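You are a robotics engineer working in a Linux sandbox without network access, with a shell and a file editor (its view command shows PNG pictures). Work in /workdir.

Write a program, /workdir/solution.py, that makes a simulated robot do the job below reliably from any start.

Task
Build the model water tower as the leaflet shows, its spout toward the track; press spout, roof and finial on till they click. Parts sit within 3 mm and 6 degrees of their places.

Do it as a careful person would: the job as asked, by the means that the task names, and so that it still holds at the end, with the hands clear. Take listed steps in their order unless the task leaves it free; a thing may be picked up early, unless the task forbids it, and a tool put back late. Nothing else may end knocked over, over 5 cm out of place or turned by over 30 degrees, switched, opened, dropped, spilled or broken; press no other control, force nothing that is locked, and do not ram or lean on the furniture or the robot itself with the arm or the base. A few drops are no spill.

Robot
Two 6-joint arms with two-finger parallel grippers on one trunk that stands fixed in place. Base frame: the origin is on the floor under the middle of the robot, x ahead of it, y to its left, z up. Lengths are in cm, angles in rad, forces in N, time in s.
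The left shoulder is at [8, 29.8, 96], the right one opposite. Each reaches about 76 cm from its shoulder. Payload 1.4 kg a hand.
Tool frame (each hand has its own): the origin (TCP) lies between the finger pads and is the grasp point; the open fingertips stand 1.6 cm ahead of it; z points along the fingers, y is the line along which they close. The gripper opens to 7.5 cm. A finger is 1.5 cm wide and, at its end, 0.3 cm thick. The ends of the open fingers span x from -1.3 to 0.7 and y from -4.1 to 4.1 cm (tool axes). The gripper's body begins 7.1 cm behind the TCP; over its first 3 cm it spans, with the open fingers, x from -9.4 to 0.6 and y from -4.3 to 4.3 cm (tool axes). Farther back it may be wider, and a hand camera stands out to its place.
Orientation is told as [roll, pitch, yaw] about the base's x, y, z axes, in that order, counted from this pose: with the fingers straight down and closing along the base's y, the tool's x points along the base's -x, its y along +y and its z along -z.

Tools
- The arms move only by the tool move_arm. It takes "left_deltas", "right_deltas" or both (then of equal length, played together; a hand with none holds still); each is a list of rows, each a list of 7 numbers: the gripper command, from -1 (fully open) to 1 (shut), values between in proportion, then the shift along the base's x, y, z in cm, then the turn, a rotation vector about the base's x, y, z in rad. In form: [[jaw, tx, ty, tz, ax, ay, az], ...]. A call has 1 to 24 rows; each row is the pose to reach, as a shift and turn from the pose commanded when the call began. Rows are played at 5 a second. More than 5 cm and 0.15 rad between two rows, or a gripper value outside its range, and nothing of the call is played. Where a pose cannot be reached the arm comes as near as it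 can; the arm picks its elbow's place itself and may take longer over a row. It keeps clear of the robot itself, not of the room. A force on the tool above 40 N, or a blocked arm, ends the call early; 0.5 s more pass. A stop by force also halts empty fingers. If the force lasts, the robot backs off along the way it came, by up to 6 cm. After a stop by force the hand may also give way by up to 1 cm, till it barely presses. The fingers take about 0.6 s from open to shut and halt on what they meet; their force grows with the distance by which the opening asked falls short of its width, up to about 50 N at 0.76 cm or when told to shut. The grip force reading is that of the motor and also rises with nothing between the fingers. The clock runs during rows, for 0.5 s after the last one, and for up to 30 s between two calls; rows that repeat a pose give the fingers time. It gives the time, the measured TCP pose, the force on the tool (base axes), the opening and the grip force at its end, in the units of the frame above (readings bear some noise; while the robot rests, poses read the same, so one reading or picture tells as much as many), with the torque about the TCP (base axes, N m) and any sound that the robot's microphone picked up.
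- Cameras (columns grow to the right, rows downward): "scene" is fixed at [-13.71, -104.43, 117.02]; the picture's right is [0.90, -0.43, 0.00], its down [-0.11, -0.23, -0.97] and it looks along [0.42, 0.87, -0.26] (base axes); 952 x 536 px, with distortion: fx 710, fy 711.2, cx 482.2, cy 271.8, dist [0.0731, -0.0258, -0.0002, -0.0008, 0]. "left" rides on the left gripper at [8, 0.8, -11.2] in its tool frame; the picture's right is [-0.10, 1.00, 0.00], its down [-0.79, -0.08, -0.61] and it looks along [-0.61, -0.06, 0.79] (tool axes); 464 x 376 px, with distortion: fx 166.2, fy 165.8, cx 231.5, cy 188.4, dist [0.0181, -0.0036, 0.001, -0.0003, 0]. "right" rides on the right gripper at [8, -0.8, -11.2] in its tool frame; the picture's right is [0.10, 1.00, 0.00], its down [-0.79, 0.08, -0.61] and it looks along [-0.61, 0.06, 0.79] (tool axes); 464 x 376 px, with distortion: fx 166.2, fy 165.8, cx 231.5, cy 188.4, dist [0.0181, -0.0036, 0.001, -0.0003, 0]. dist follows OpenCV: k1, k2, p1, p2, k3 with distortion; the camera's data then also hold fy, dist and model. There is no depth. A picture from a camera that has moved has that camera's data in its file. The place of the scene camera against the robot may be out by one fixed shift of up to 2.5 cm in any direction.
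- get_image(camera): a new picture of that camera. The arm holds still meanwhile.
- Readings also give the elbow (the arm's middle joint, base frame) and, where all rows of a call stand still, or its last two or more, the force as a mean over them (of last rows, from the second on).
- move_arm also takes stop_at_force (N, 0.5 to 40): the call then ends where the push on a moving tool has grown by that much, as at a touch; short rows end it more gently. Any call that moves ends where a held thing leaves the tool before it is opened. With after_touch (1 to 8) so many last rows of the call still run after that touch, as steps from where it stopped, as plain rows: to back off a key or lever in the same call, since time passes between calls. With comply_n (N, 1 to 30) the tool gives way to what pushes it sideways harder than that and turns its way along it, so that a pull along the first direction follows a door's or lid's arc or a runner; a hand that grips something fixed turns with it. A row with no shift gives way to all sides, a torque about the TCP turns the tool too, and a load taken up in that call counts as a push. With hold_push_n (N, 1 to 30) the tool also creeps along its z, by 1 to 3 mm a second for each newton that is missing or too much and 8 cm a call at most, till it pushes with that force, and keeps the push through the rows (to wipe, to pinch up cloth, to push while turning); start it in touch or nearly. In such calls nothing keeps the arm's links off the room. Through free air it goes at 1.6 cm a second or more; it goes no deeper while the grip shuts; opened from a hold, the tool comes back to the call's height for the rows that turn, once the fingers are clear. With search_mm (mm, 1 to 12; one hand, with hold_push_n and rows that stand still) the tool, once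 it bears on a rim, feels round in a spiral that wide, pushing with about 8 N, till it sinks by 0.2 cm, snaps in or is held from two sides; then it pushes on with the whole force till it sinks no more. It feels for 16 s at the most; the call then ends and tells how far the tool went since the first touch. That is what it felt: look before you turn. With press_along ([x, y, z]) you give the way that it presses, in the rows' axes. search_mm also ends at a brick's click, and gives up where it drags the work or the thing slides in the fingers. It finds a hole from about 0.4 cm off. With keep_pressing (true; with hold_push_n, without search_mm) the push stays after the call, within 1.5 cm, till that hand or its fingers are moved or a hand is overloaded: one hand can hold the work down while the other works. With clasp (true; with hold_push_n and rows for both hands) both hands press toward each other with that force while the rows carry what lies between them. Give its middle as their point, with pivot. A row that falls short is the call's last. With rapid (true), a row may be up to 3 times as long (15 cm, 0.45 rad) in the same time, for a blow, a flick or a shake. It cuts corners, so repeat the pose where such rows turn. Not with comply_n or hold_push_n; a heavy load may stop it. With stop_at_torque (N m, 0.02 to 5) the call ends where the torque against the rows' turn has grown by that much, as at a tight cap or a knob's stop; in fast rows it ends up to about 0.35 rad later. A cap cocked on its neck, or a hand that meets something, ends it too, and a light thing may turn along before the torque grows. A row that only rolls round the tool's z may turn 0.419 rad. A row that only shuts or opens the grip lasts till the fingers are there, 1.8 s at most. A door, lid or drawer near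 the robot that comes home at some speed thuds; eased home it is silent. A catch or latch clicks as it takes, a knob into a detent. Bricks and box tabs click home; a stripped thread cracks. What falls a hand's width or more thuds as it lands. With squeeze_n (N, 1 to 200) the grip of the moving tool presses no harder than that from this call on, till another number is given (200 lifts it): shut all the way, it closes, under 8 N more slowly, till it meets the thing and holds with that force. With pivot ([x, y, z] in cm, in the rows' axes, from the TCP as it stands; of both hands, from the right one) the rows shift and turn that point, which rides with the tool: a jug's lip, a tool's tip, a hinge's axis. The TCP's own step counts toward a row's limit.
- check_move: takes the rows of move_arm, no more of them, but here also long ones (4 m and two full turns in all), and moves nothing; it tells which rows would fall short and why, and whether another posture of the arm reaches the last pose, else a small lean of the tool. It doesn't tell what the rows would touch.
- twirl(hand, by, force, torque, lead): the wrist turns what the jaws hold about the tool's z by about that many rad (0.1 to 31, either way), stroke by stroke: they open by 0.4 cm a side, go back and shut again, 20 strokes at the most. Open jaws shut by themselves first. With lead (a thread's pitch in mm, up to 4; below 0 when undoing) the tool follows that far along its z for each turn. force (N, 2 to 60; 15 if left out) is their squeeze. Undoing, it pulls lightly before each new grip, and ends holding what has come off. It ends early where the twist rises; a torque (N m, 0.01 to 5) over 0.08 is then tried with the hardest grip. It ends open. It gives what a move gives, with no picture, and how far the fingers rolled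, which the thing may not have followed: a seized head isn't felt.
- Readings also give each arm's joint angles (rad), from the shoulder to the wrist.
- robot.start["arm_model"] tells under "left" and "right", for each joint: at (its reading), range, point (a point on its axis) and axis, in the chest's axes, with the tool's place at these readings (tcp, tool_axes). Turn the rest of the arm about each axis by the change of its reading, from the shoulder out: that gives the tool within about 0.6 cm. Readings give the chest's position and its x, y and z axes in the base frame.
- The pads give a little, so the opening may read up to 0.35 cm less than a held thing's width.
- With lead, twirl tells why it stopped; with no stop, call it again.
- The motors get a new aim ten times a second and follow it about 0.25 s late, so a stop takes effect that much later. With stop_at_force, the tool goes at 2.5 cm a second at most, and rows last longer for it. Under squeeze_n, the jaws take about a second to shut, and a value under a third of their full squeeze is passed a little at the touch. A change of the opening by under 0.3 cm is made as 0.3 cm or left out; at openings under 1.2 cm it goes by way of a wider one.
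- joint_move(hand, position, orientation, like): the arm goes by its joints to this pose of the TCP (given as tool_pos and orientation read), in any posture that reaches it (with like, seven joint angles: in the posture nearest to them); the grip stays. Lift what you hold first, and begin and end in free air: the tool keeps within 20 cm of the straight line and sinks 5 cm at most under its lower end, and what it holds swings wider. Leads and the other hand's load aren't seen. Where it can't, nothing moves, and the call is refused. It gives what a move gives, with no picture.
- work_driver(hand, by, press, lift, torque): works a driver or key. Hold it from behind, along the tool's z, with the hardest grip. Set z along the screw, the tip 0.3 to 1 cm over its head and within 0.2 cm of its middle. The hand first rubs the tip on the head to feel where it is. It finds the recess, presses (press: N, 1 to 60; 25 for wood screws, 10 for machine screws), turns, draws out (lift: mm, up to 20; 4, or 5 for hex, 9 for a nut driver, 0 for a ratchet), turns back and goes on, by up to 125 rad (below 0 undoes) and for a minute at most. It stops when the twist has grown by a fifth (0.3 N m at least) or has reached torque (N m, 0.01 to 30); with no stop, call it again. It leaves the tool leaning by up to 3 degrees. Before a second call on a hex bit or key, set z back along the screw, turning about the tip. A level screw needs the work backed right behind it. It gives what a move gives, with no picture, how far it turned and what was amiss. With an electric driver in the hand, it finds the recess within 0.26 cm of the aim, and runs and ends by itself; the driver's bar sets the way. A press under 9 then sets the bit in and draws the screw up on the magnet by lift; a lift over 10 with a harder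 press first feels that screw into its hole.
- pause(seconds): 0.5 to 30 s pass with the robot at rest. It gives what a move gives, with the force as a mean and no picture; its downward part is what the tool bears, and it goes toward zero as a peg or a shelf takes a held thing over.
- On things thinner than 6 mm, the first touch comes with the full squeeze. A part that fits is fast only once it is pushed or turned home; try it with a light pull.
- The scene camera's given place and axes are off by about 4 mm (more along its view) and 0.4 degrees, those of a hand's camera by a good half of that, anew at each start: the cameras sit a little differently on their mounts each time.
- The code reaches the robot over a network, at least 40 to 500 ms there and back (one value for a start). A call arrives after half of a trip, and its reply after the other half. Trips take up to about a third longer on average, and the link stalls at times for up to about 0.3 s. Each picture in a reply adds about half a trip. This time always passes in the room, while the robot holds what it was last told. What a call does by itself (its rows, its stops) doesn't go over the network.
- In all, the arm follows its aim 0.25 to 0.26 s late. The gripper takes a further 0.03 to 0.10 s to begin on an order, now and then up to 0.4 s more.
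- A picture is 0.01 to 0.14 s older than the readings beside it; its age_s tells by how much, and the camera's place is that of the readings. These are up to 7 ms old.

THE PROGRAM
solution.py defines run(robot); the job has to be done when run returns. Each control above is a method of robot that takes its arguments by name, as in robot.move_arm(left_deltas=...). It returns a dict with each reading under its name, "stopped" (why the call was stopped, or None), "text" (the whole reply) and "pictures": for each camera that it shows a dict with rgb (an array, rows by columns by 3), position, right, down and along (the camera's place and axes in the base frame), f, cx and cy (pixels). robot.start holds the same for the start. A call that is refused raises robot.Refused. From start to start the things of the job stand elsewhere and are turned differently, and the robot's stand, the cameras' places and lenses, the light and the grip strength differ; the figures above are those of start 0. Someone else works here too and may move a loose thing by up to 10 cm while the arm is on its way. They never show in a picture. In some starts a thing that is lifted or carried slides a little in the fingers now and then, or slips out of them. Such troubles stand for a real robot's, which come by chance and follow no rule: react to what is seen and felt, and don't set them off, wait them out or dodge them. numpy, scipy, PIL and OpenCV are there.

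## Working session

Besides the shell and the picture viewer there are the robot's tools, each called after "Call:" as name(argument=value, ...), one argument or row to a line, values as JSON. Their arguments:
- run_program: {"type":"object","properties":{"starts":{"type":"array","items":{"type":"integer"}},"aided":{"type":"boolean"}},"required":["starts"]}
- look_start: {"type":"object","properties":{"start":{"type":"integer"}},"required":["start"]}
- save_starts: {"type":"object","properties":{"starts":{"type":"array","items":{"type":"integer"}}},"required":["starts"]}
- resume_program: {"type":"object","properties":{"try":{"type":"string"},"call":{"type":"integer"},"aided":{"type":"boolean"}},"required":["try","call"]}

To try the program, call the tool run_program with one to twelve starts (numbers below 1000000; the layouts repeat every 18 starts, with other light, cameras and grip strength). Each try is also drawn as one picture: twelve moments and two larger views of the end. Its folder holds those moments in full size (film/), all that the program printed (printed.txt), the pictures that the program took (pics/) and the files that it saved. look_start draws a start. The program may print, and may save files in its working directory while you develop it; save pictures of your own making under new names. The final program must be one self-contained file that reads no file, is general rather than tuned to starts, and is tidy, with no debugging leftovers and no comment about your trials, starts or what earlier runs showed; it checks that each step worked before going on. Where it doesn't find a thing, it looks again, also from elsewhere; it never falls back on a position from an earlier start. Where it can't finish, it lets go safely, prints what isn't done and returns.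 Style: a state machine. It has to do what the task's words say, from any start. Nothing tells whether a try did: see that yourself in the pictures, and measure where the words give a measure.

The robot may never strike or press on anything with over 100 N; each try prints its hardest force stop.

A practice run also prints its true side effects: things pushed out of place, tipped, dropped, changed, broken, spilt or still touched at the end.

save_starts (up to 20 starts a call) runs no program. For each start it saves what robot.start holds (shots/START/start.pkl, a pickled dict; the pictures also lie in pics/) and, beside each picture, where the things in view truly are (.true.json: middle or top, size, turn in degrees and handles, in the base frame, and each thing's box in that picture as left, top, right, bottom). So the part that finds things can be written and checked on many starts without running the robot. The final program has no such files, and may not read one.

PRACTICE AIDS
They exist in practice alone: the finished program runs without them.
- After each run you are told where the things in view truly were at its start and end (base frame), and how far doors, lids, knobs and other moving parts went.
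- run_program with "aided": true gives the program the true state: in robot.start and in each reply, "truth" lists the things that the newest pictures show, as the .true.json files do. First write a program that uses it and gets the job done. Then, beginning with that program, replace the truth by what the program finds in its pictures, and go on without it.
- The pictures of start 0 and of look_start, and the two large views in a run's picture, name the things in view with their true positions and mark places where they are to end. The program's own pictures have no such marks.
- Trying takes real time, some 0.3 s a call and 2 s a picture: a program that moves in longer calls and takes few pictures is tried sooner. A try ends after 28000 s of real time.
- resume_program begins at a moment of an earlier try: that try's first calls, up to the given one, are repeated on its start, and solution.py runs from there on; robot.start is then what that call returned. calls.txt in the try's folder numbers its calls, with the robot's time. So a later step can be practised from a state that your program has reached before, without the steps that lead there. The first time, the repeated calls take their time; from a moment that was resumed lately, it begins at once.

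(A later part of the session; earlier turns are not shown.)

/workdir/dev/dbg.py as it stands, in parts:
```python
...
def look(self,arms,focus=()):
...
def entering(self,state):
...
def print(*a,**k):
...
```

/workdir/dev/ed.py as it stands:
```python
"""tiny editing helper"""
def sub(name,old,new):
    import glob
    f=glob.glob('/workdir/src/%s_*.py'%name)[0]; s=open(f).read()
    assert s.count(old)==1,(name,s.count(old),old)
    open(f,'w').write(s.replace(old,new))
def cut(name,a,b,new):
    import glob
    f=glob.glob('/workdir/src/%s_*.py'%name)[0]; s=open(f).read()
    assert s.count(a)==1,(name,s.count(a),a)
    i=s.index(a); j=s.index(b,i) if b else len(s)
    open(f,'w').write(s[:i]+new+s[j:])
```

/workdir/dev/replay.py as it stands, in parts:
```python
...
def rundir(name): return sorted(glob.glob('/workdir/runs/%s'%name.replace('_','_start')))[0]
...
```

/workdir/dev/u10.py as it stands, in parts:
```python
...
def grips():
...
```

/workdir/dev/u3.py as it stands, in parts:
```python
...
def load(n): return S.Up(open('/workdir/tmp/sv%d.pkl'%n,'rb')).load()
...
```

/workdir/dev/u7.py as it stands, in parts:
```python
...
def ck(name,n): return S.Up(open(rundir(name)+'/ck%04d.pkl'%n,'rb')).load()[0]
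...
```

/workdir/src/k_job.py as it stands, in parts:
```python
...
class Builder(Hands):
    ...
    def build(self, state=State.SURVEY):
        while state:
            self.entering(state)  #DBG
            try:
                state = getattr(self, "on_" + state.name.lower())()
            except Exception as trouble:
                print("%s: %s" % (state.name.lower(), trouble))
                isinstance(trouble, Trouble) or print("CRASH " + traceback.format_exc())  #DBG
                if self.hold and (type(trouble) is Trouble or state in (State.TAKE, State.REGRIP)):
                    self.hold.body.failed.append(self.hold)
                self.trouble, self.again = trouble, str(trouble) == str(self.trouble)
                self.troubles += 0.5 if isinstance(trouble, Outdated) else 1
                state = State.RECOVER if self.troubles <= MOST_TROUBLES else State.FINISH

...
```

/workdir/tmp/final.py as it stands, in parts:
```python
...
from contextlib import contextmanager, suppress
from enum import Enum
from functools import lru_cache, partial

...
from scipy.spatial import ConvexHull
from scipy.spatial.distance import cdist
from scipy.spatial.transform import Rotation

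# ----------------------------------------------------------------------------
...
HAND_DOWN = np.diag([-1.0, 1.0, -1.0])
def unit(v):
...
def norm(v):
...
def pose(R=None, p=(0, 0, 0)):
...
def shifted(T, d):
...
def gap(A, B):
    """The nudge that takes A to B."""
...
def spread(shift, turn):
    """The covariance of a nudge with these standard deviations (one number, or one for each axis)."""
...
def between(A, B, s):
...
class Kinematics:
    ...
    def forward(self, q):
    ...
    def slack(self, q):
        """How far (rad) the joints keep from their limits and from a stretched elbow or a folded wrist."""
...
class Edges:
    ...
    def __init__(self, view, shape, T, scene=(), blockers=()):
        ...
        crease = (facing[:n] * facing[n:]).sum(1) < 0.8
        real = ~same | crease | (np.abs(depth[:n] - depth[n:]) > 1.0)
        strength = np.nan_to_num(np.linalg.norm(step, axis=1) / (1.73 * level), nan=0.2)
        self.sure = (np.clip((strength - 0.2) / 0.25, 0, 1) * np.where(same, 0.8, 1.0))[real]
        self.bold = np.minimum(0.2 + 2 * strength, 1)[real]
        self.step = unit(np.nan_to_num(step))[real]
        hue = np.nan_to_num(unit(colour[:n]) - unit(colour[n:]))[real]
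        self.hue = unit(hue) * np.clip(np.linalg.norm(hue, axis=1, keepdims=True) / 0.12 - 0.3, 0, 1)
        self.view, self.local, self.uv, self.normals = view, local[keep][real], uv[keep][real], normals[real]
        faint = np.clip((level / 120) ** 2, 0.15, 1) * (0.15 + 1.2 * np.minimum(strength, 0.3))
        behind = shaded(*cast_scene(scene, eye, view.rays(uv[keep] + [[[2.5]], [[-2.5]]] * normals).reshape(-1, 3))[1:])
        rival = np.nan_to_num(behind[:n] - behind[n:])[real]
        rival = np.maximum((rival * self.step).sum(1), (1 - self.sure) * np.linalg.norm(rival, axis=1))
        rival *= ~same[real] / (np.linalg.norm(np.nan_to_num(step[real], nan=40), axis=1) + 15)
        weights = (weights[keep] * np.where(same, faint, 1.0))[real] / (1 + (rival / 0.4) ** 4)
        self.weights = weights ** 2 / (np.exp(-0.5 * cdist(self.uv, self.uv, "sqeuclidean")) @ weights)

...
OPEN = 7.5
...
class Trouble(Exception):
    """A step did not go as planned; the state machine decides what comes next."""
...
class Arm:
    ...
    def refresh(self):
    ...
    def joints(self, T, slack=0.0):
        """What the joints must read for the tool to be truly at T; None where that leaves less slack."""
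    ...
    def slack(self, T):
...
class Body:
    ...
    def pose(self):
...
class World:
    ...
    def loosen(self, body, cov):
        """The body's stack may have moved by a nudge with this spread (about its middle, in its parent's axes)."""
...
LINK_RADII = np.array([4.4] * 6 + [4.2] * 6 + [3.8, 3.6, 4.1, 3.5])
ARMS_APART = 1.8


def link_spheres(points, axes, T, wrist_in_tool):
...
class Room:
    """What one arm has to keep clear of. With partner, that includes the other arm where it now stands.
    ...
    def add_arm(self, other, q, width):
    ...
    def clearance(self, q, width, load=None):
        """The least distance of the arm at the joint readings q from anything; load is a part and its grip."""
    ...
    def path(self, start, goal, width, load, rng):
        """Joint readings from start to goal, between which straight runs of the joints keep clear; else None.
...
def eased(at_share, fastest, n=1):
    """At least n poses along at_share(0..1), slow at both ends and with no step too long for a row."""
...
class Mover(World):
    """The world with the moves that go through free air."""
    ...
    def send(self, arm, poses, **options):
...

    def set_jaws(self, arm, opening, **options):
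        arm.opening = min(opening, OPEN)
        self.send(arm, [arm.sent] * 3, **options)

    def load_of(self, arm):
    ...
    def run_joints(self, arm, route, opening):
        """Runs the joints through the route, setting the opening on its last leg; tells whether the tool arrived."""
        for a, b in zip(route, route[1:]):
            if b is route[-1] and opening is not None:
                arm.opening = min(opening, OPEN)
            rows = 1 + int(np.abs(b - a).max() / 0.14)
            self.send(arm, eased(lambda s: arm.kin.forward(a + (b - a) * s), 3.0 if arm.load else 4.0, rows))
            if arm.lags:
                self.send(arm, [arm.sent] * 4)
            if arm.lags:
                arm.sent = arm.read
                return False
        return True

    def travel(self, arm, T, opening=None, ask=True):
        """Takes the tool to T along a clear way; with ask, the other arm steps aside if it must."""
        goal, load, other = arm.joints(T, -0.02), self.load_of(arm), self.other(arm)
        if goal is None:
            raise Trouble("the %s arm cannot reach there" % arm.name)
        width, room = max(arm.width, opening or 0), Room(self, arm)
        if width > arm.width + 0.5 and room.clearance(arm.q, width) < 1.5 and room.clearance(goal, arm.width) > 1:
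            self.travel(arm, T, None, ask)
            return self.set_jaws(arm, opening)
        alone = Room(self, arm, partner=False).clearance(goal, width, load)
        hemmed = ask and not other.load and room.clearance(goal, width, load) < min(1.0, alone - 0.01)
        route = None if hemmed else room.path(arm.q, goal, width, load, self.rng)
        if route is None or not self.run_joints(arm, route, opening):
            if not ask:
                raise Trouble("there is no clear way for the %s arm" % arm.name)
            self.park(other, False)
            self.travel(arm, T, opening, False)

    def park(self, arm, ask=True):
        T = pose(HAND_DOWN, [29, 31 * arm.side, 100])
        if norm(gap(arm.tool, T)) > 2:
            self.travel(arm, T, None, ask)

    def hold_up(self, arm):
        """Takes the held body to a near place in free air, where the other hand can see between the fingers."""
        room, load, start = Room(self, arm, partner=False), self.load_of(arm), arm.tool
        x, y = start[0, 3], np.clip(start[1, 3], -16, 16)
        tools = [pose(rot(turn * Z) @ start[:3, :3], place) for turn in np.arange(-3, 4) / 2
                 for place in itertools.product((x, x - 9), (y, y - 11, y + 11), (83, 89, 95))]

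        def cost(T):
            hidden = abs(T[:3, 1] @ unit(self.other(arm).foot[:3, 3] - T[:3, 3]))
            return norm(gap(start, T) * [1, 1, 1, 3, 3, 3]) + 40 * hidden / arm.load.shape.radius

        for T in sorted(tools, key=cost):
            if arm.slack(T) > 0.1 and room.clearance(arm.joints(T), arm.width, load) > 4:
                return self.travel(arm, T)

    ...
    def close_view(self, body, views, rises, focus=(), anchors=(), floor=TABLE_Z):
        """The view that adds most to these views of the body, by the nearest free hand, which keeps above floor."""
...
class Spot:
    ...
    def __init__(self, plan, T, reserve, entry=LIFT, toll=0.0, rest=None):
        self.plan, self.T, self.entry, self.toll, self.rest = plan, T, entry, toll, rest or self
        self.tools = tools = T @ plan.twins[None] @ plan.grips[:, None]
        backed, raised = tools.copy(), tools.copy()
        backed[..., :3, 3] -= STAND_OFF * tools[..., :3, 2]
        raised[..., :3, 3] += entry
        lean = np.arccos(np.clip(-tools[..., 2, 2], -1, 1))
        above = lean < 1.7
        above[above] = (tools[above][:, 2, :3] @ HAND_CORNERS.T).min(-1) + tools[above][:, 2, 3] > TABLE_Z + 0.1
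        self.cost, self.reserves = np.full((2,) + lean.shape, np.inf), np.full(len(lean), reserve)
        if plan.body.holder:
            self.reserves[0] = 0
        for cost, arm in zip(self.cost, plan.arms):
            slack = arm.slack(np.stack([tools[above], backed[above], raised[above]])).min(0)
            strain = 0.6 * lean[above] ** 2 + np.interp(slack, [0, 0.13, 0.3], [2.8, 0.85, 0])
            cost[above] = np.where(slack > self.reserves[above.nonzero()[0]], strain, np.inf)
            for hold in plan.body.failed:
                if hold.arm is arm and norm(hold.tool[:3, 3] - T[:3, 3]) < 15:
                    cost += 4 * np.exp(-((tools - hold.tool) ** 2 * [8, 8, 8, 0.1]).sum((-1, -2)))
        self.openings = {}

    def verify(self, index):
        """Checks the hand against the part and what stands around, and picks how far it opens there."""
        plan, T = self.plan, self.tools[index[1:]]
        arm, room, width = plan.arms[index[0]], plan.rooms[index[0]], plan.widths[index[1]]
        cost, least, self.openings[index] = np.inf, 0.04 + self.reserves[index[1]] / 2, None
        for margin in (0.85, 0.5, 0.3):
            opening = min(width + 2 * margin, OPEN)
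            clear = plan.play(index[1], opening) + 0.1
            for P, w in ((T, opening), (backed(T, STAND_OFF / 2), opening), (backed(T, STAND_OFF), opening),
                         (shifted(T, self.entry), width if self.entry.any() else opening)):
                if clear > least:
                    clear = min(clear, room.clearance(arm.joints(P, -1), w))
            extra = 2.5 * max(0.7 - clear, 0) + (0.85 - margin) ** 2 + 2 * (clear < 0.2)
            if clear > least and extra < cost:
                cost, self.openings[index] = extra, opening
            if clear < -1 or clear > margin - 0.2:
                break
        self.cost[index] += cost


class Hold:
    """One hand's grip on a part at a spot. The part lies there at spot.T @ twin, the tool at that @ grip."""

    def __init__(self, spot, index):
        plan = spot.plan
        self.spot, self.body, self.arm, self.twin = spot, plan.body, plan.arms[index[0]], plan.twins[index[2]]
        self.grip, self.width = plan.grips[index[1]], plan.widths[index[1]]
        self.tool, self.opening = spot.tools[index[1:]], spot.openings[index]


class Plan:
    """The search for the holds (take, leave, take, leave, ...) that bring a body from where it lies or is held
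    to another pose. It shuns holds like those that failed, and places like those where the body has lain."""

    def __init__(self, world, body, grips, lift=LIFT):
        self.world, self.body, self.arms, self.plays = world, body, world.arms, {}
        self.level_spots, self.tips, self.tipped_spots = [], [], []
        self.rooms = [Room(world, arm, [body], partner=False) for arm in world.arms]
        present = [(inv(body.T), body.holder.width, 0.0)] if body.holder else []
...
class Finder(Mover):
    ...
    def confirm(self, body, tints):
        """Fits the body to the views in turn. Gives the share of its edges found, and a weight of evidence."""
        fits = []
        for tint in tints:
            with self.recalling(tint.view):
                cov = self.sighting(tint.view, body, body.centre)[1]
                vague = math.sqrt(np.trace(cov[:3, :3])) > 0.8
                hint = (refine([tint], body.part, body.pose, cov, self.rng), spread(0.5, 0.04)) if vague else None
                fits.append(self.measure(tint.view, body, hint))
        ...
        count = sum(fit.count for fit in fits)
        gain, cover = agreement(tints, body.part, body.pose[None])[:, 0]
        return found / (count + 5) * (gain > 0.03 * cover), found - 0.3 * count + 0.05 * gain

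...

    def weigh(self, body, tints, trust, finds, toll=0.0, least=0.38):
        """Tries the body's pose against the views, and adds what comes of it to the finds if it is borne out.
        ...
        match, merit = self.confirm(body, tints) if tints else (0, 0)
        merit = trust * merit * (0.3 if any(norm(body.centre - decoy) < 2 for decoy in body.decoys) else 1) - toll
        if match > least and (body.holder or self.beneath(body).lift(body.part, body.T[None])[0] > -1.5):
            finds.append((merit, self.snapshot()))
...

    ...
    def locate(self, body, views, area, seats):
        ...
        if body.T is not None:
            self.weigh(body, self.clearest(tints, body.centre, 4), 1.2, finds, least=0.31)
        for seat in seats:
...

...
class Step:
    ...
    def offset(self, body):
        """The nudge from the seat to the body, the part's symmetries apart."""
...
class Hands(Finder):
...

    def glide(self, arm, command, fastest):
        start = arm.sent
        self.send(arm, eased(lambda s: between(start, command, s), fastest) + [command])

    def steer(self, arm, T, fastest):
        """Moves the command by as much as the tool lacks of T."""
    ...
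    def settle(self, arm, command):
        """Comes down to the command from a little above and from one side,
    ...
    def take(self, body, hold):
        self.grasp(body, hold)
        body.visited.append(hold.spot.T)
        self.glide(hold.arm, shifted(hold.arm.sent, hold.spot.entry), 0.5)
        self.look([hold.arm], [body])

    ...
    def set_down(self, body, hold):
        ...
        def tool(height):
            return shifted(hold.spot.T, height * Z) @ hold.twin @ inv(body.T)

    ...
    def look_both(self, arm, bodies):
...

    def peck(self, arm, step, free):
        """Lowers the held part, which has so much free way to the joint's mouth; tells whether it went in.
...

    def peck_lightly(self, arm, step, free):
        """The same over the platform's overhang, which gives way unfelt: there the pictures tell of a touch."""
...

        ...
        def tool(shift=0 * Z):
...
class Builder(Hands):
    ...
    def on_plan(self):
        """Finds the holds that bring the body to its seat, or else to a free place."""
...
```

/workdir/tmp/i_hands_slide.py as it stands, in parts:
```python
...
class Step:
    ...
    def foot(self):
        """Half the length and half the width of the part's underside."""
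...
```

View /workdir/start0/pics/000_scene.png

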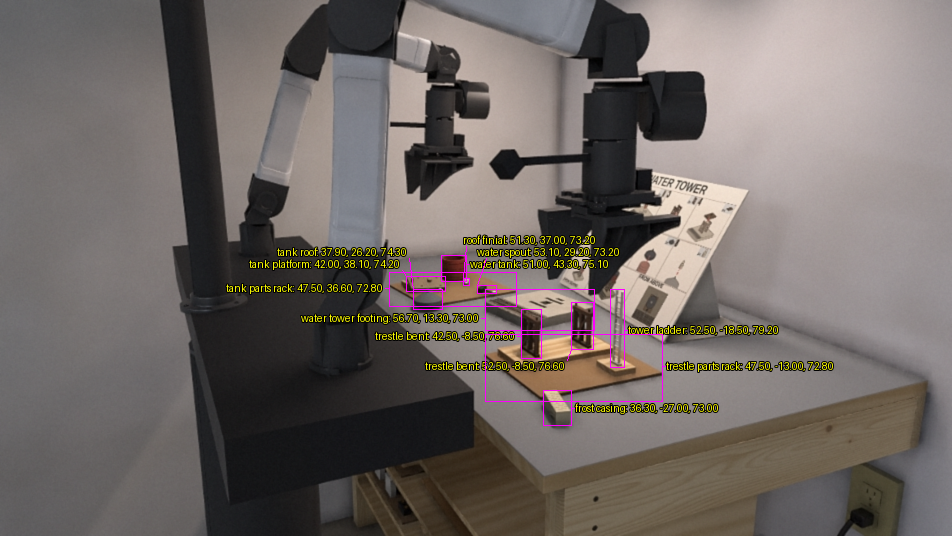

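```bash
cd /workdir/dev; cat > e12.py <<'EOF'
from ed import *
# --- arms keep clear of each other
sub('f','''ARMS_APART = 1.8
''','''ARMS_APART = 1.8
PARKING = ((29, 31, 100), (26, 42, 100), (22, 48, 98))
''')
cut('f','''        alone = Room(self, arm, partner=False).clearance(goal, width, load)''','''    def hold_up(self, arm):''','''        alone = Room(self, arm, partner=False).clearance(goal, width, load)
        hemmed = room.clearance(goal, width, load) < min(1.0 if ask and not other.load else -0.3, alone - 0.01)
        route = None if hemmed else room.path(arm.q, goal, width, load, self.rng)
        if route is None or not self.run_joints(arm, route, opening):
            if not ask:
                raise Trouble("there is no clear way for the %s arm" % arm.name)
            self.park(other, goal)
            self.travel(arm, T, opening, False)

    def parking(self, arm):
        return [pose(HAND_DOWN, [x, y * arm.side, z]) for x, y, z in PARKING]

    def park(self, arm, wanted=None):
        """Takes the arm out of the way; wanted are the joint readings to which the other arm is about to go."""
        other, room = self.other(arm), Room(self, arm, partner=False)
        room.add_arm(other, other.q if wanted is None else wanted, OPEN)
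        T = max((T for T in self.parking(arm) if arm.slack(T) > -0.02),
                key=lambda T: min(room.clearance(arm.joints(T, -1), arm.width, self.load_of(arm)), 1.5))
        if norm(gap(arm.tool, T)) > 2:
            self.travel(arm, T, None, wanted is None)

''')
sub('f','''        room, load, start = Room(self, arm, partner=False), self.load_of(arm), arm.tool
''','''        other, room, load, start = self.other(arm), Room(self, arm, partner=False), self.load_of(arm), arm.tool
        room.add_arm(other, other.joints(self.parking(other)[1], -1), OPEN)
''')
sub('f','unit(self.other(arm).foot[:3, 3] - T[:3, 3])','unit(other.foot[:3, 3] - T[:3, 3])')
sub('f','''            rows = 1 + int(np.abs(b - a).max() / 0.14)
            self.send(arm, eased(lambda s: arm.kin.forward(a + (b - a) * s), 3.0 if arm.load else 4.0, rows))
''','''            rows = 1 + int(np.abs(b - a).max() / 0.14)
            poses = eased(lambda s: arm.kin.forward(a + (b - a) * s), 3.0 if arm.load else 4.0, rows)
            self.send(arm, poses)
''')
sub('f','''                arm.sent = arm.read
                return False
''','''                arm.sent, reached = arm.read, int(np.argmin([norm(gap(arm.read, T)) for T in poses]))
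                self.glide(arm, poses[max(reached - 2, 0)], 1.0)
                return False
''')
sub('f','''"""Runs the joints through the route, setting the opening on its last leg; tells whether the tool arrived."""''',
'''"""Runs the joints through the route, setting the opening on its last leg; tells whether the tool arrived.
        Where it falls short, it backs off a little the way it came."""''')
sub('i','''    def glide(self, arm, command, fastest):
        start = arm.sent
        self.send(arm, eased(lambda s: between(start, command, s), fastest) + [command])

''','')
sub('f','''    def set_jaws(self, arm, opening, **options):''','''    def glide(self, arm, command, fastest):
        start = arm.sent
        self.send(arm, eased(lambda s: between(start, command, s), fastest) + [command])

    def set_jaws(self, arm, opening, **options):''')

# --- peck with a reference touch
cut('i','''    def peck(self, arm, step, free):''','''    def peck_lightly(''','''    def lower(self, arm, step, free):
        """Lowers the held part, which has so much free way to the joint's mouth; gives how far it sank beyond."""
        hover, level = arm.sent, arm.read[2, 3] - free
        for over in (0.15, 0.4, 0.7):
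            self.glide(arm, shifted(hover, -(free + over) * Z), 0.5)
            print("     over", over, "sunk %.2f" % (level - arm.read[2, 3]), arm.force)  #DBG
            if level - arm.read[2, 3] > 0.3:
                self.glide(arm, shifted(hover, -(free + step.mouth + 0.3) * Z), 0.4)
                print("     home sunk %.2f" % (level - arm.read[2, 3]), arm.force, arm.read[2, 3], step.stops)  #DBG
                break
        return level - arm.read[2, 3]

    def peck(self, arm, step, free):
        """Lowers the held part and tells whether it went in. It must sink deeper than where it was stopped before:
        about as deep as the joint is, or else visibly. In doubt, it is first set down beside the joint to compare."""
        body, hover, sunk = arm.load, arm.sent, self.lower(arm, step, free)
        if not step.stops and 0.3 < sunk < step.mouth - 0.13 - 0.2 * step.click:
            beside = self.footing.T[:3, :3] @ [0.35, math.copysign(0.35, step.side), 0]
            for command in (shifted(hover, beside), hover):
                self.settle(arm, command)
                sunk = self.lower(arm, step, free)
                step.stops = step.stops or [arm.read[2, 3]]
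        if sunk > 0.3 and np.median(step.stops or np.inf) - arm.read[2, 3] > step.mouth / 4:
            if sunk > step.mouth - 0.25 - 0.1 * step.click:
                return True
            self.loosen(body, spread(0.1, 0.02))
            self.look_both(arm, step.bases + [body])
            print("     seen sunk %.2f" % (step.mouth - step.offset(body)[2]))  #DBG
            if step.offset(body)[2] < 0.58 * step.mouth:
                return True
        step.stops.append(arm.read[2, 3])
        return False

''')

# --- edges alone bear out the believed pose
sub('h','''        """Fits the body to the views in turn. Gives the share of its edges found, and a weight of evidence."""''',
'''        """Fits the body to the views in turn.
        Gives the share of its edges found, whether its colours show, and a weight of evidence."""''')
sub('h','''return found / (count + 5) * (gain > 0.03 * cover), found - 0.3 * count + 0.05 * gain''',
'''return found / (count + 5), gain > 0.03 * cover, found - 0.3 * count + 0.05 * gain''')
cut('h','''    def weigh(''','''        merit = trust''','''    def weigh(self, body, tints, trust, finds, toll=0.0, least=(np.inf, 0.38)):
        """Tries the body's pose against the views, and adds what comes of it to the finds if it is borne out:
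        least are the shares of its edges needed where its colours do not show, and where they do.
        Then returns to the first of the finds, which is the state before the search. Gives the weight of evidence."""
        match, coloured, merit = self.confirm(body, tints) if tints else (0, False, 0)
''')
sub('h','if match > least and (body.holder','if match > least[int(coloured)] and (body.holder')
sub('h','finds, least=0.31)','finds, least=(0.48, 0.31))')

# --- memory
sub('g','''        self.tools = tools = T @ plan.twins[None] @ plan.grips[:, None]
''','''        tools = T @ plan.twins[None] @ plan.grips[:, None]
''')
sub('g','''    def verify(self, index):''','''    def tool(self, index):
        return self.T @ self.plan.twins[index[2]] @ self.plan.grips[index[1]]

    def verify(self, index):''')
sub('g','plan, T = self.plan, self.tools[index[1:]]','plan, T = self.plan, self.tool(index)')
cut('g','''class Hold:''','''class Plan:''','''class Hold:
    """One hand's grip on a part at a spot. The part lies there at place @ twin, the tool at that @ grip."""

    def __init__(self, spot, index):
        plan = spot.plan
        self.body, self.arm, self.twin = plan.body, plan.arms[index[0]], plan.twins[index[2]]
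        self.place, self.entry, self.tool, self.opening = spot.T, spot.entry, spot.tool(index), spot.openings[index]
        self.grip, self.width = plan.grips[index[1]], plan.widths[index[1]]


''')
sub('i','body.visited.append(hold.spot.T)','body.visited.append(hold.place)')
sub('i','hold.spot.entry','hold.entry')
sub('i','shifted(hold.spot.T, height * Z)','shifted(hold.place, height * Z)')
sub('c','self.view, self.local, self.uv, self.normals = view, local[keep][real], uv[keep][real], normals[real]',
'self.view, self.local, self.uv, self.normals = proxy(view), local[keep][real], uv[keep][real], normals[real]')
sub('c','from scipy.spatial.distance import cdist\n','from scipy.spatial.distance import cdist\nfrom weakref import proxy\n')
sub('k','from enum import Enum\n','import gc\nfrom enum import Enum\n')
sub('k','''            self.entering(state)  #DBG
''','''            gc.collect()
            self.entering(state)  #DBG
''')
EOF
python e12.py; grep -n "spot" dbg.py; grep -n "self.park(" ../src/*.py | cut -c1-140; cd ..; python dev/build.py final out=/workdir/tmp/final.py && python dev/lint.py tmp/final.py; python dev/build.py; head -30 tmp/final.py; grep -n "lru_cache" -A1 src/*.py | grep -v import | cut -c1-140
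```

```text
102:def _spot_state(s): return dict(T=s.T,entry=s.entry)
103:Spot.__getstate__=_spot_state
../src/f_move.py:207:            self.park(other, goal)
../src/f_move.py:305:            self.park(self.other(arm))
../src/i_hands.py:216:            self.park(other)
../src/k_job.py:312:                self.park(arm)
unused def run 2870
unused arg hear arm 1417
unused arg hear sound 1417
"""Builds the model water tower with two arms, guided by the cameras on the hands.

The readings of the arms are some millimetres off, far more than the joints of the kit allow. So the program keeps
shape models of all parts, fits their edges to each picture, and feeds the fits to one Kalman filter that estimates
the poses of the parts together with the errors of both arms. A state machine (Builder, at the end) goes through
the leaflet's steps: find the part, plan the grips, take it, fit it, press it home, check it, recover if need be.
"""
import copy
import gc
import itertools
import math
import re
from contextlib import contextmanager, suppress
from enum import Enum
from functools import lru_cache, partial
from weakref import proxy

import cv2
import numpy as np
from scipy import ndimage
from scipy.sparse.csgraph import dijkstra
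from scipy.spatial import ConvexHull
from scipy.spatial.distance import cdist
from scipy.spatial.transform import Rotation

# ----------------------------------------------------------------------------
# Rigid motions (4 x 4 matrices, cm and rad)
# ----------------------------------------------------------------------------
X, Y, Z = np.eye(3)
HAND_DOWN = np.diag([-1.0, 1.0, -1.0])
src/d_parts.py-3-
--
src/d_parts.py:187:@lru_cache(maxsize=200)
src/d_parts.py-188-def hand_shape(width, camera=False):
--
src/f_move.py:80:        room = lru_cache(maxsize=None)(lambda q: self.clearance(np.array(q), width, load))
src/f_move.py-81-        least = np.array([min(0.6 * room(tuple(q)), room(tuple(q)) - 0.1) for q in ends])
--
src/g_grasp.py:13:@lru_cache(maxsize=None)
src/g_grasp.py-14-def grips_of(part):
```

```bash
cd /workdir/dev; cat > t_a.py <<'EOF'
from u7 import *
import re,glob
for name in ('043_206','043_210','043_211','043_216','043_217','043_219','043_233'):
    L=open(rundir(name)+'/log.txt').read()
    for n in list(dict.fromkeys(re.findall(r'== (\d+) EXAMINE',L)))[:4]:
        w=ck(name,int(n)); arm=next((a for a in w.arms if a.load),None)
        if not arm: continue
        out=[]
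        def travel(self,arm,T,opening=None,ask=True): out.append((arm.name,T[:3,3].round(0)))
        Mover.travel=travel
        w.hold_up(arm); w.park(w.other(arm), arm.q)
        print(name,n,arm.load.name,arm.tool[:3,3].round(0),out)
EOF
OMP_NUM_THREADS=1 python t_a.py; cat > t_b.py <<'EOF'
from u7 import *
import resource,time,gc
w=ck('043_233',int(__import__('re').findall(r'== (\d+) PLAN frost',open(rundir('043_233')+'/log.txt').read())[0]))
print(resource.getrusage(0).ru_maxrss//1024); t=time.time(); print(w.on_plan(), time.time()-t, resource.getrusage(0).ru_maxrss//1024); t=time.time(); gc.collect(); print(time.time()-t)
EOF
OMP_NUM_THREADS=1 python t_b.py | cut -c1-250
```

```text
043_206 267 spout [24. 35. 76.] [('left', array([24., 27., 95.])), ('right', array([ 29., -31., 100.]))]
043_206 608 ladder [ 42. -27.  88.] [('left', array([ 42., -27.,  95.])), ('right', array([ 29., -31., 100.]))]
043_206 610 ladder [ 42. -27.  88.] [('left', array([ 42., -27.,  95.]))]
043_206 620 ladder [ 42. -25.  93.] [('left', array([ 42., -27.,  95.])), ('right', array([ 22., -48.,  98.]))]
043_210 160 frost casing [56. -4. 81.] [('right', array([56., -4., 89.])), ('left', array([ 29.,  31., 100.]))]
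043_210 279 frost casing [ 29. -31. 100.] [('right', array([ 29., -27.,  95.]))]
043_210 921 ladder [ 46. -31.  88.] [('left', array([ 46., -27.,  95.])), ('right', array([ 29., -31., 100.]))]
043_211 649 ladder [ 48. -22.  85.] [('left', array([ 48., -16.,  89.]))]
043_211 778 ladder [45.  9. 86.] [('left', array([45., 20., 89.])), ('right', array([ 29., -31., 100.]))]
043_217 449 finial [43. 19. 76.] [('left', array([34., 16., 83.])), ('right', array([ 29., -31., 100.]))]
108
State.TAKE 0.6790978908538818 108
0.018678903579711914
```

```bash
cd /workdir/dev; cat > t_a.py <<'EOF'
from u7 import *
def fake(self,arm,route,opening):
    room=Room(self,arm); worst=min(room.clearance(q,arm.width,self.load_of(arm)) for a,b in zip(route,route[1:]) for q in np.linspace(a,b,20))
    arm.q=route[-1]; arm.sent=arm.read=arm.kin.forward(arm.q); arm.refresh(); print('  run',arm.name,len(route),arm.tool[:3,3].round(0),'worst %.1f'%worst); return True
Mover.run_joints=fake
Mover.set_jaws=lambda s,a,o,**k: None
for name,n in (('043_206',608),('043_210',921),('043_211',649),('043_211',778)):
    w=ck(name,n); arm=next(a for a in w.arms if a.load); print(name,n)
    try:
        w.hold_up(arm)
        World.look=lambda s,arms,focus=(): [type('V',(),dict(arm=arms[0],T=arms[0].camera))]
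        views=w.look([arm])
        for _ in range(2): views.append(w.close_view(arm.load,views,(0.45,0.75,1.05)))
    except Trouble as e: print('  ',e)
EOF
OMP_NUM_THREADS=1 python t_a.py
```

```text
043_206 608
  run left 3 [ 42. -27.  95.] worst 1.6
  run right 2 [ 40. -32.  87.] worst 2.3
  run right 3 [ 45. -33.  91.] worst 2.4
043_210 921
  run left 2 [ 46. -27.  95.] worst 1.6
  run right 2 [ 49. -33.  91.] worst 2.5
  run right 3 [ 44. -32.  87.] worst 2.4
043_211 649
  run left 3 [ 48. -16.  89.] worst 1.8
  run right 4 [ 49. -22.  84.] worst 0.5
  run right 2 [ 51. -21.  88.] worst 2.1
043_211 778
  run left 3 [45. 20. 89.] worst 0.2
  run right 4 [37. 16. 88.] worst 2.3
  run right 2 [37. 16. 88.] worst 2.4
```

Call:
run_program(
  starts=[323,316,320,318,314,309,311],
  aided=false,
)

```text
start 323: the program ran to its end; ended at 1151 s after 677 calls; force stops 0; side effects: none; picture: runs/044_start323/film.png
truly, at the start (base frame, cm): water tower footing middle [33.5, 6.7, 73.0], turned 153.0 degrees; frost casing middle [31.7, -26.9, 76.1], turned -12.0 degrees; trestle bent middle [27.7, -13.9, 76.6], turned -90.0 degrees; trestle bent middle [37.7, -13.9, 76.6], turned -90.0 degrees; tank platform middle [26.0, 31.9, 74.1], turned 45.0 degrees; water tank middle [44.4, 37.7, 74.9], turned 75.0 degrees; tower ladder middle [37.8, -23.9, 79.2], turned -90.0 degrees; water spout middle [27.7, 23.2, 73.2], turned -98.0 degrees; tank roof middle [35.8, 31.7, 74.3], turned 78.0 degrees; roof finial middle [35.5, 22.0, 73.2], turned 11.0 degrees; tank parts rack middle [32.9, 30.5, 72.8], turned -84.0 degrees; trestle parts rack middle [32.7, -18.4, 72.8], turned -90.0 degrees; water tower leaflet middle [65.6, -3.6, 85.3],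 turned -90.0 degrees
truly, at the end (base frame, cm): water tower footing middle [33.5, 6.7, 73.0], turned 153.0 degrees; frost casing middle [32.7, 5.1, 76.7], turned -118.0 degrees; trestle bent middle [31.7, 3.2, 77.0], turned -27.0 degrees; trestle bent middle [33.6, 7.0, 77.0], turned -27.0 degrees; tank platform middle [33.0, 5.8, 81.0], turned 152.0 degrees; water tank middle [32.7, 5.2, 83.5], turned 91.0 degrees; tower ladder middle [31.0, 1.8, 79.6], turned -27.0 degrees; water spout middle [35.1, 10.0, 82.6], turned 154.0 degrees; tank roof middle [32.7, 5.2, 87.2], turned -128.0 degrees; roof finial middle [32.7, 5.2, 89.4], turned 66.0 degrees; tank parts rack middle [32.9, 30.5, 72.8], turned -84.0 degrees; trestle parts rack middle [32.7, -18.4, 72.8], turned -90.0 degrees
#677 the water tower is built

start 316: the program ran to its end; ended at 991 s after 681 calls; force stops 0; side effects: none; picture: runs/044_start316/film.png
truly, at the start (base frame, cm): water tower footing middle [51.0, -0.2, 73.0], turned -34.0 degrees; frost casing middle [36.9, -25.5, 76.1], turned 174.0 degrees; trestle bent middle [40.6, -18.3, 76.6], turned -91.0 degrees; trestle bent middle [50.6, -18.4, 76.6], turned -91.0 degrees; tank platform middle [36.4, 30.9, 73.8], turned -130.0 degrees; water tank middle [57.0, 30.1, 75.1], turned -107.0 degrees; tower ladder middle [50.5, -28.4, 79.2], turned -91.0 degrees; water spout middle [55.8, 23.7, 73.2], turned -121.0 degrees; tank roof middle [44.0, 15.8, 74.2], turned -99.0 degrees; roof finial middle [35.4, 15.4, 72.6], turned -149.0 degrees; trestle parts rack middle [45.6, -22.8, 72.8], turned -91.0 degrees; tank parts rack middle [48.7, 26.3, 72.8], turned -88.0 degrees
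truly, at the end (base frame, cm): water tower footing middle [51.0, -0.2, 73.0], turned -34.0 degrees; frost casing middle [52.0, 1.3, 76.7], turned -123.0 degrees; trestle bent middle [53.2, 3.1, 77.0], turned -34.0 degrees; trestle bent middle [50.8, -0.4, 77.0], turned -34.0 degrees; tank platform middle [51.5, 0.7, 81.0], turned -34.0 degrees; water tank middle [51.9, 1.3, 83.5], turned -125.0 degrees; tower ladder middle [54.1, 4.4, 79.6], turned 146.0 degrees; water spout middle [48.9, -3.2, 82.6], turned -35.0 degrees; tank roof middle [51.9, 1.3, 87.2], turned -92.0 degrees; roof finial middle [51.9, 1.3, 89.4], turned -84.0 degrees; trestle parts rack middle [45.6, -22.8, 72.8], turned -91.0 degrees; tank parts rack middle [48.7, 26.3, 72.8], turned -88.0 degrees
#681 the water tower is built

start 320: the program ran to its end; ended at 1707 s after 982 calls; force stops 0; side effects: none; picture: runs/044_start320/film.png
truly, at the start (base frame, cm): water tower footing middle [51.1, 3.1, 73.0], turned -33.0 degrees; frost casing middle [45.8, -9.9, 73.3], turned 90.0 degrees; trestle bent middle [35.9, -18.0, 76.6], turned -91.0 degrees; trestle bent middle [45.9, -18.1, 76.6], turned -91.0 degrees; tank platform middle [30.9, 23.2, 73.4], turned -13.0 degrees; water tank middle [55.0, 35.6, 74.9], turned -29.0 degrees; tower ladder middle [45.8, -28.1, 79.2], turned -91.0 degrees; water spout middle [47.4, 37.0, 72.7], turned 90.0 degrees; tank roof middle [46.4, 20.2, 74.3], turned -38.0 degrees; roof finial middle [31.7, 6.3, 72.6], turned 120.0 degrees; tank parts rack middle [42.5, 26.0, 72.8], turned -90.0 degrees; trestle parts rack middle [40.9, -22.6, 72.8], turned -91.0 degrees; water tower leaflet middle [76.5, 7.5, 85.3], turned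 -94.0 degrees
truly, at the end (base frame, cm): water tower footing middle [51.1, 3.1, 73.0], turned -33.0 degrees; frost casing middle [52.2, 4.6, 76.7], turned 147.0 degrees; trestle bent middle [53.3, 6.4, 77.0], turned -33.0 degrees; trestle bent middle [51.0, 2.8, 77.0], turned -33.0 degrees; tank platform middle [51.7, 3.9, 81.0], turned -33.0 degrees; water tank middle [52.1, 4.6, 83.5], turned -112.0 degrees; tower ladder middle [54.2, 7.7, 79.6], turned -35.0 degrees; water spout middle [49.1, 0.0, 82.6], turned -33.0 degrees; tank roof middle [52.1, 4.6, 87.2], turned -130.0 degrees; roof finial middle [52.1, 4.6, 89.4], turned -179.0 degrees; tank parts rack middle [42.5, 26.0, 72.8], turned -90.0 degrees; trestle parts rack middle [40.9, -22.6, 72.8], turned -91.0 degrees
#982 the water tower is built

start 318: the program ran to its end; ended at 1527 s after 829 calls; force stops 0; side effects: none; picture: runs/044_start318/film.png
truly, at the start (base frame, cm): water tower footing middle [54.5, -4.8, 73.0], turned -82.0 degrees; frost casing middle [41.3, -32.1, 76.1], turned -21.0 degrees; trestle bent middle [36.6, -23.0, 76.6], turned -93.0 degrees; trestle bent middle [46.6, -23.5, 76.6], turned -93.0 degrees; tank platform middle [31.0, 31.5, 73.7], turned 33.0 degrees; water tank middle [52.8, 25.0, 75.1], turned 58.0 degrees; tower ladder middle [46.1, -33.5, 79.2], turned -93.0 degrees; water spout middle [45.4, 24.1, 73.2], turned 75.0 degrees; tank roof middle [51.7, 12.9, 74.3], turned -107.0 degrees; roof finial middle [41.6, 17.5, 73.2], turned 109.0 degrees; trestle parts rack middle [41.4, -27.7, 72.8], turned -93.0 degrees; tank parts rack middle [42.5, 21.0, 72.8], turned -90.0 degrees
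truly, at the end (base frame, cm): water tower footing middle [54.6, -4.8, 73.0], turned -82.0 degrees; frost casing middle [56.3, -4.6, 76.7], turned 9.0 degrees; trestle bent middle [58.4, -4.3, 77.0], turned -82.0 degrees; trestle bent middle [54.3, -4.9, 77.0], turned -82.0 degrees; tank platform middle [55.6, -4.7, 81.0], turned -82.0 degrees; water tank middle [56.3, -4.6, 83.5], turned 64.0 degrees; tower ladder middle [60.0, -4.1, 79.6], turned 96.0 degrees; water spout middle [50.9, -5.3, 82.6], turned -83.0 degrees; tank roof middle [56.3, -4.6, 87.2], turned -67.0 degrees; roof finial middle [56.3, -4.6, 89.4], turned 168.0 degrees; trestle parts rack middle [41.4, -27.7, 72.8], turned -93.0 degrees; tank parts rack middle [42.5, 21.0, 72.8], turned -90.0 degrees
#290 take: the plan for the right hand is out of date
#691 take: the plan for the left hand is out of date
#829 the water tower is built

start 314: the program ran to its end; ended at 1265 s after 767 calls; force stops 0; side effects: none; picture: runs/044_start314/film.png
truly, at the start (base frame, cm): water tower footing middle [45.0, 1.9, 73.0], turned -68.0 degrees; frost casing middle [54.4, -29.7, 73.0], turned 139.0 degrees; trestle bent middle [32.5, -18.5, 76.6], turned -90.0 degrees; trestle bent middle [42.5, -18.5, 76.6], turned -90.0 degrees; tank platform middle [37.3, 27.1, 74.1], turned -116.0 degrees; water tank middle [46.5, 36.9, 74.9], turned 19.0 degrees; tower ladder middle [42.5, -28.5, 79.2], turned -90.0 degrees; water spout middle [25.3, 34.8, 72.6], turned -96.0 degrees; tank roof middle [29.2, 15.1, 74.1], turned -68.0 degrees; roof finial middle [47.9, 16.8, 73.2], turned 105.0 degrees; trestle parts rack middle [37.5, -23.0, 72.8], turned -90.0 degrees; tank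 parts rack middle [41.0, 25.4, 72.8], turned -88.0 degrees; water tower leaflet middle [71.3, 6.7, 85.3], turned -86.0 degrees
truly, at the end (base frame, cm): water tower footing middle [45.1, 1.9, 73.0], turned -68.0 degrees; frost casing middle [46.7, 2.6, 76.7], turned -158.0 degrees; trestle bent middle [48.7, 3.4, 77.0], turned -69.0 degrees; trestle bent middle [44.8, 1.8, 77.0], turned -68.0 degrees; tank platform middle [46.0, 2.3, 81.0], turned -68.0 degrees; water tank middle [46.7, 2.6, 83.5], turned -32.0 degrees; tower ladder middle [50.2, 3.9, 79.6], turned -70.0 degrees; water spout middle [41.6, 0.7, 82.6], turned -72.0 degrees; tank roof middle [46.7, 2.6, 87.2], turned 104.0 degrees; roof finial middle [46.7, 2.6, 89.4], turned -132.0 degrees; tank parts rack middle [41.0, 25.6, 72.8], turned -87.0 degrees; trestle parts rack middle [37.5, -23.0, 72.8], turned -90.0 degrees
#520 inspect: there is no clear way for the right arm
#522 inspect: there is no clear way for the right arm
#542 inspect: the roof is not where it was
#767 the water tower is built

start 309: the program ran to its end; ended at 1141 s after 700 calls; force stops 0; side effects: none; picture: runs/044_start309/film.png
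truly, at the start (base frame, cm): water tower footing middle [43.9, -6.9, 73.0], turned 93.0 degrees; frost casing middle [26.1, -32.5, 76.1], turned 137.0 degrees; trestle bent middle [31.2, -23.4, 76.6], turned -89.0 degrees; trestle bent middle [41.2, -23.2, 76.6], turned -89.0 degrees; tank platform middle [28.0, 31.9, 74.1], turned 3.0 degrees; water tank middle [43.5, 27.0, 75.1], turned -102.0 degrees; tower ladder middle [41.3, -33.2, 79.2], turned -89.0 degrees; water spout middle [28.5, 24.1, 73.2], turned -141.0 degrees; tank roof middle [45.8, 12.2, 74.3], turned -69.0 degrees; roof finial middle [38.2, 27.4, 73.2], turned 40.0 degrees; trestle parts rack middle [36.2, -27.8, 72.8], turned -89.0 degrees; tank parts rack middle [36.4, 23.4, 72.8], turned -102.0 degrees; water tower leaflet middle [66.3, -4.6, 85.3], turned -89.0 degrees
truly, at the end (base frame, cm): water tower footing middle [43.9, -6.9, 73.0], turned 93.0 degrees; frost casing middle [42.2, -7.0, 76.7], turned -87.0 degrees; trestle bent middle [40.1, -7.1, 77.0], turned -87.0 degrees; trestle bent middle [44.3, -6.9, 77.0], turned -87.0 degrees; tank platform middle [42.9, -6.9, 81.0], turned 94.0 degrees; water tank middle [42.1, -7.0, 83.5], turned -142.0 degrees; tower ladder middle [38.5, -7.2, 79.6], turned -87.0 degrees; water spout middle [47.6, -6.6, 82.6], turned 94.0 degrees; tank roof middle [42.1, -7.0, 87.2], turned -61.0 degrees; roof finial middle [42.1, -7.0, 89.4], turned -171.0 degrees; trestle parts rack middle [36.2, -27.8, 72.8], turned -89.0 degrees; tank parts rack middle [36.4, 23.4, 72.8], turned -102.0 degrees
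#159 take: the plan for the right hand is out of date
#165 inspect: the platform is not where it was
#199 inspect: the platform is not where it was
#238 take: the plan for the right hand is out of date
#245 inspect: the platform is not where it was
#269 take: the plan for the right hand is out of date
#277 take: the plan for the right hand is out of date
#284 inspect: the platform is not where it was
#700 the water tower is built

start 311: the program ran to its end; ended at 881 s after 593 calls; force stops 0; side effects: none; picture: runs/044_start311/film.png
truly, at the start (base frame, cm): water tower footing middle [53.0, 10.0, 73.0], turned -173.0 degrees; frost casing middle [56.2, -20.8, 73.0], turned 100.0 degrees; trestle bent middle [35.7, -13.8, 76.6], turned -89.0 degrees; trestle bent middle [45.7, -13.7, 76.6], turned -89.0 degrees; tank platform middle [32.4, 37.6, 74.4], turned 132.0 degrees; water tank middle [48.6, 37.2, 75.1], turned 179.0 degrees; tower ladder middle [45.9, -23.7, 79.2], turned -89.0 degrees; water spout middle [34.5, 28.5, 73.2], turned -61.0 degrees; tank roof middle [31.1, 20.4, 74.2], turned 10.0 degrees; roof finial middle [38.1, 20.4, 72.6], turned -73.0 degrees; trestle parts rack middle [40.8, -18.3, 72.8], turned -89.0 degrees; tank parts rack middle [39.9, 30.9, 72.8], turned -89.0 degrees
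truly, at the end (base frame, cm): water tower footing middle [53.0, 9.9, 73.0], turned -173.0 degrees; frost casing middle [53.3, 8.2, 76.7], turned 8.0 degrees; trestle bent middle [53.5, 6.1, 77.0], turned -172.0 degrees; trestle bent middle [53.0, 10.2, 77.0], turned -173.0 degrees; tank platform middle [53.2, 9.0, 81.0], turned -172.0 degrees; water tank middle [53.3, 8.3, 83.5], turned 174.0 degrees; tower ladder middle [53.8, 4.5, 79.6], turned 6.0 degrees; water spout middle [52.6, 13.6, 82.6], turned -174.0 degrees; tank roof middle [53.3, 8.3, 87.2], turned 93.0 degrees; roof finial middle [53.3, 8.3, 89.4], turned 145.0 degrees; tank parts rack middle [39.9, 30.9, 72.8], turned -89.0 degrees; trestle parts rack middle [40.8, -18.3, 72.8], turned -89.0 degrees
#28 inspect: the frost casing has moved
#34 inspect: the frost casing has moved
#285 take: the plan for the left hand is out of date
#593 the water tower is built
```

```bash
cd /workdir; for s in 323 316 320 318 314 309 311; do L=runs/044_start$s/log.txt; echo "== $s $(grep '^== ' $L | tail -1) snaps $(grep -c 'snap' $L) other sounds: $(grep TEXT $L | grep -v snap | cut -c1-100 | sort | uniq | head -5)"; grep '^== ' $L | awk '{print $3,$4}' | grep -E "^(FIT|SET_DOWN|PRESS|SURVEY)" | uniq -c | tr -s ' \n' ' '; echo; done
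```

```text
== 323 == 675 FINISH ladder  cpu 299 mem 274/334 snaps 3 other sounds: 
 1 SURVEY cpu 1 FIT frost 2 FIT bent 1 FIT platform 5 SET_DOWN spout 1 FIT spout 1 PRESS spout 1 FIT tank 1 FIT roof 1 PRESS roof 1 FIT finial 1 PRESS finial 1 FIT ladder 
== 316 == 679 FINISH ladder  cpu 193 mem 276/337 snaps 3 other sounds: 
 1 SURVEY cpu 1 FIT frost 2 FIT bent 1 FIT platform 2 SET_DOWN spout 1 FIT spout 1 PRESS spout 1 FIT tank 1 FIT roof 1 PRESS roof 1 FIT finial 1 PRESS finial 1 SET_DOWN ladder 1 FIT ladder 
== 320 == 980 FINISH ladder  cpu 307 mem 278/337 snaps 4 other sounds:    #653 TEXT heard: pop
 1 SURVEY cpu 1 SET_DOWN frost 1 FIT frost 2 FIT bent 1 FIT platform 2 SET_DOWN spout 1 FIT spout 1 PRESS spout 1 FIT tank 1 FIT roof 1 PRESS roof 1 FIT finial 2 PRESS finial 6 SET_DOWN ladder 1 FIT ladder 
== 318 == 828 FINISH ladder  cpu 250 mem 275/335 snaps 3 other sounds: 
 1 SURVEY cpu 1 FIT frost 2 FIT bent 1 SET_DOWN platform 1 FIT platform 1 SET_DOWN spout 1 FIT spout 1 PRESS spout 1 FIT tank 1 FIT roof 1 PRESS roof 1 FIT finial 1 PRESS finial 2 SET_DOWN ladder 1 FIT ladder 
== 314 == 765 FINISH ladder  cpu 224 mem 277/337 snaps 3 other sounds: 
 1 SURVEY cpu 1 SET_DOWN frost 1 FIT frost 2 FIT bent 1 FIT platform 1 SET_DOWN spout 1 FIT spout 3 PRESS spout 1 FIT tank 1 SURVEY roof 1 FIT roof 1 PRESS roof 1 FIT finial 1 PRESS finial 1 FIT ladder 
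== 309 == 695 FINISH ladder  cpu 240 mem 270/337 snaps 3 other sounds: 
 1 SURVEY cpu 1 FIT frost 2 FIT bent 4 SURVEY platform 1 FIT platform 1 SET_DOWN spout 1 FIT spout 1 PRESS spout 1 FIT tank 1 FIT roof 1 PRESS roof 1 FIT finial 1 PRESS finial 1 FIT ladder 
== 311 == 590 FINISH ladder  cpu 159 mem 274/335 snaps 3 other sounds: 
 1 SURVEY cpu 1 SET_DOWN frost 1 FIT frost 2 FIT bent 1 FIT platform 1 FIT spout 1 PRESS spout 1 FIT tank 1 FIT roof 1 PRESS roof 1 FIT finial 1 PRESS finial 1 FIT ladder 
```

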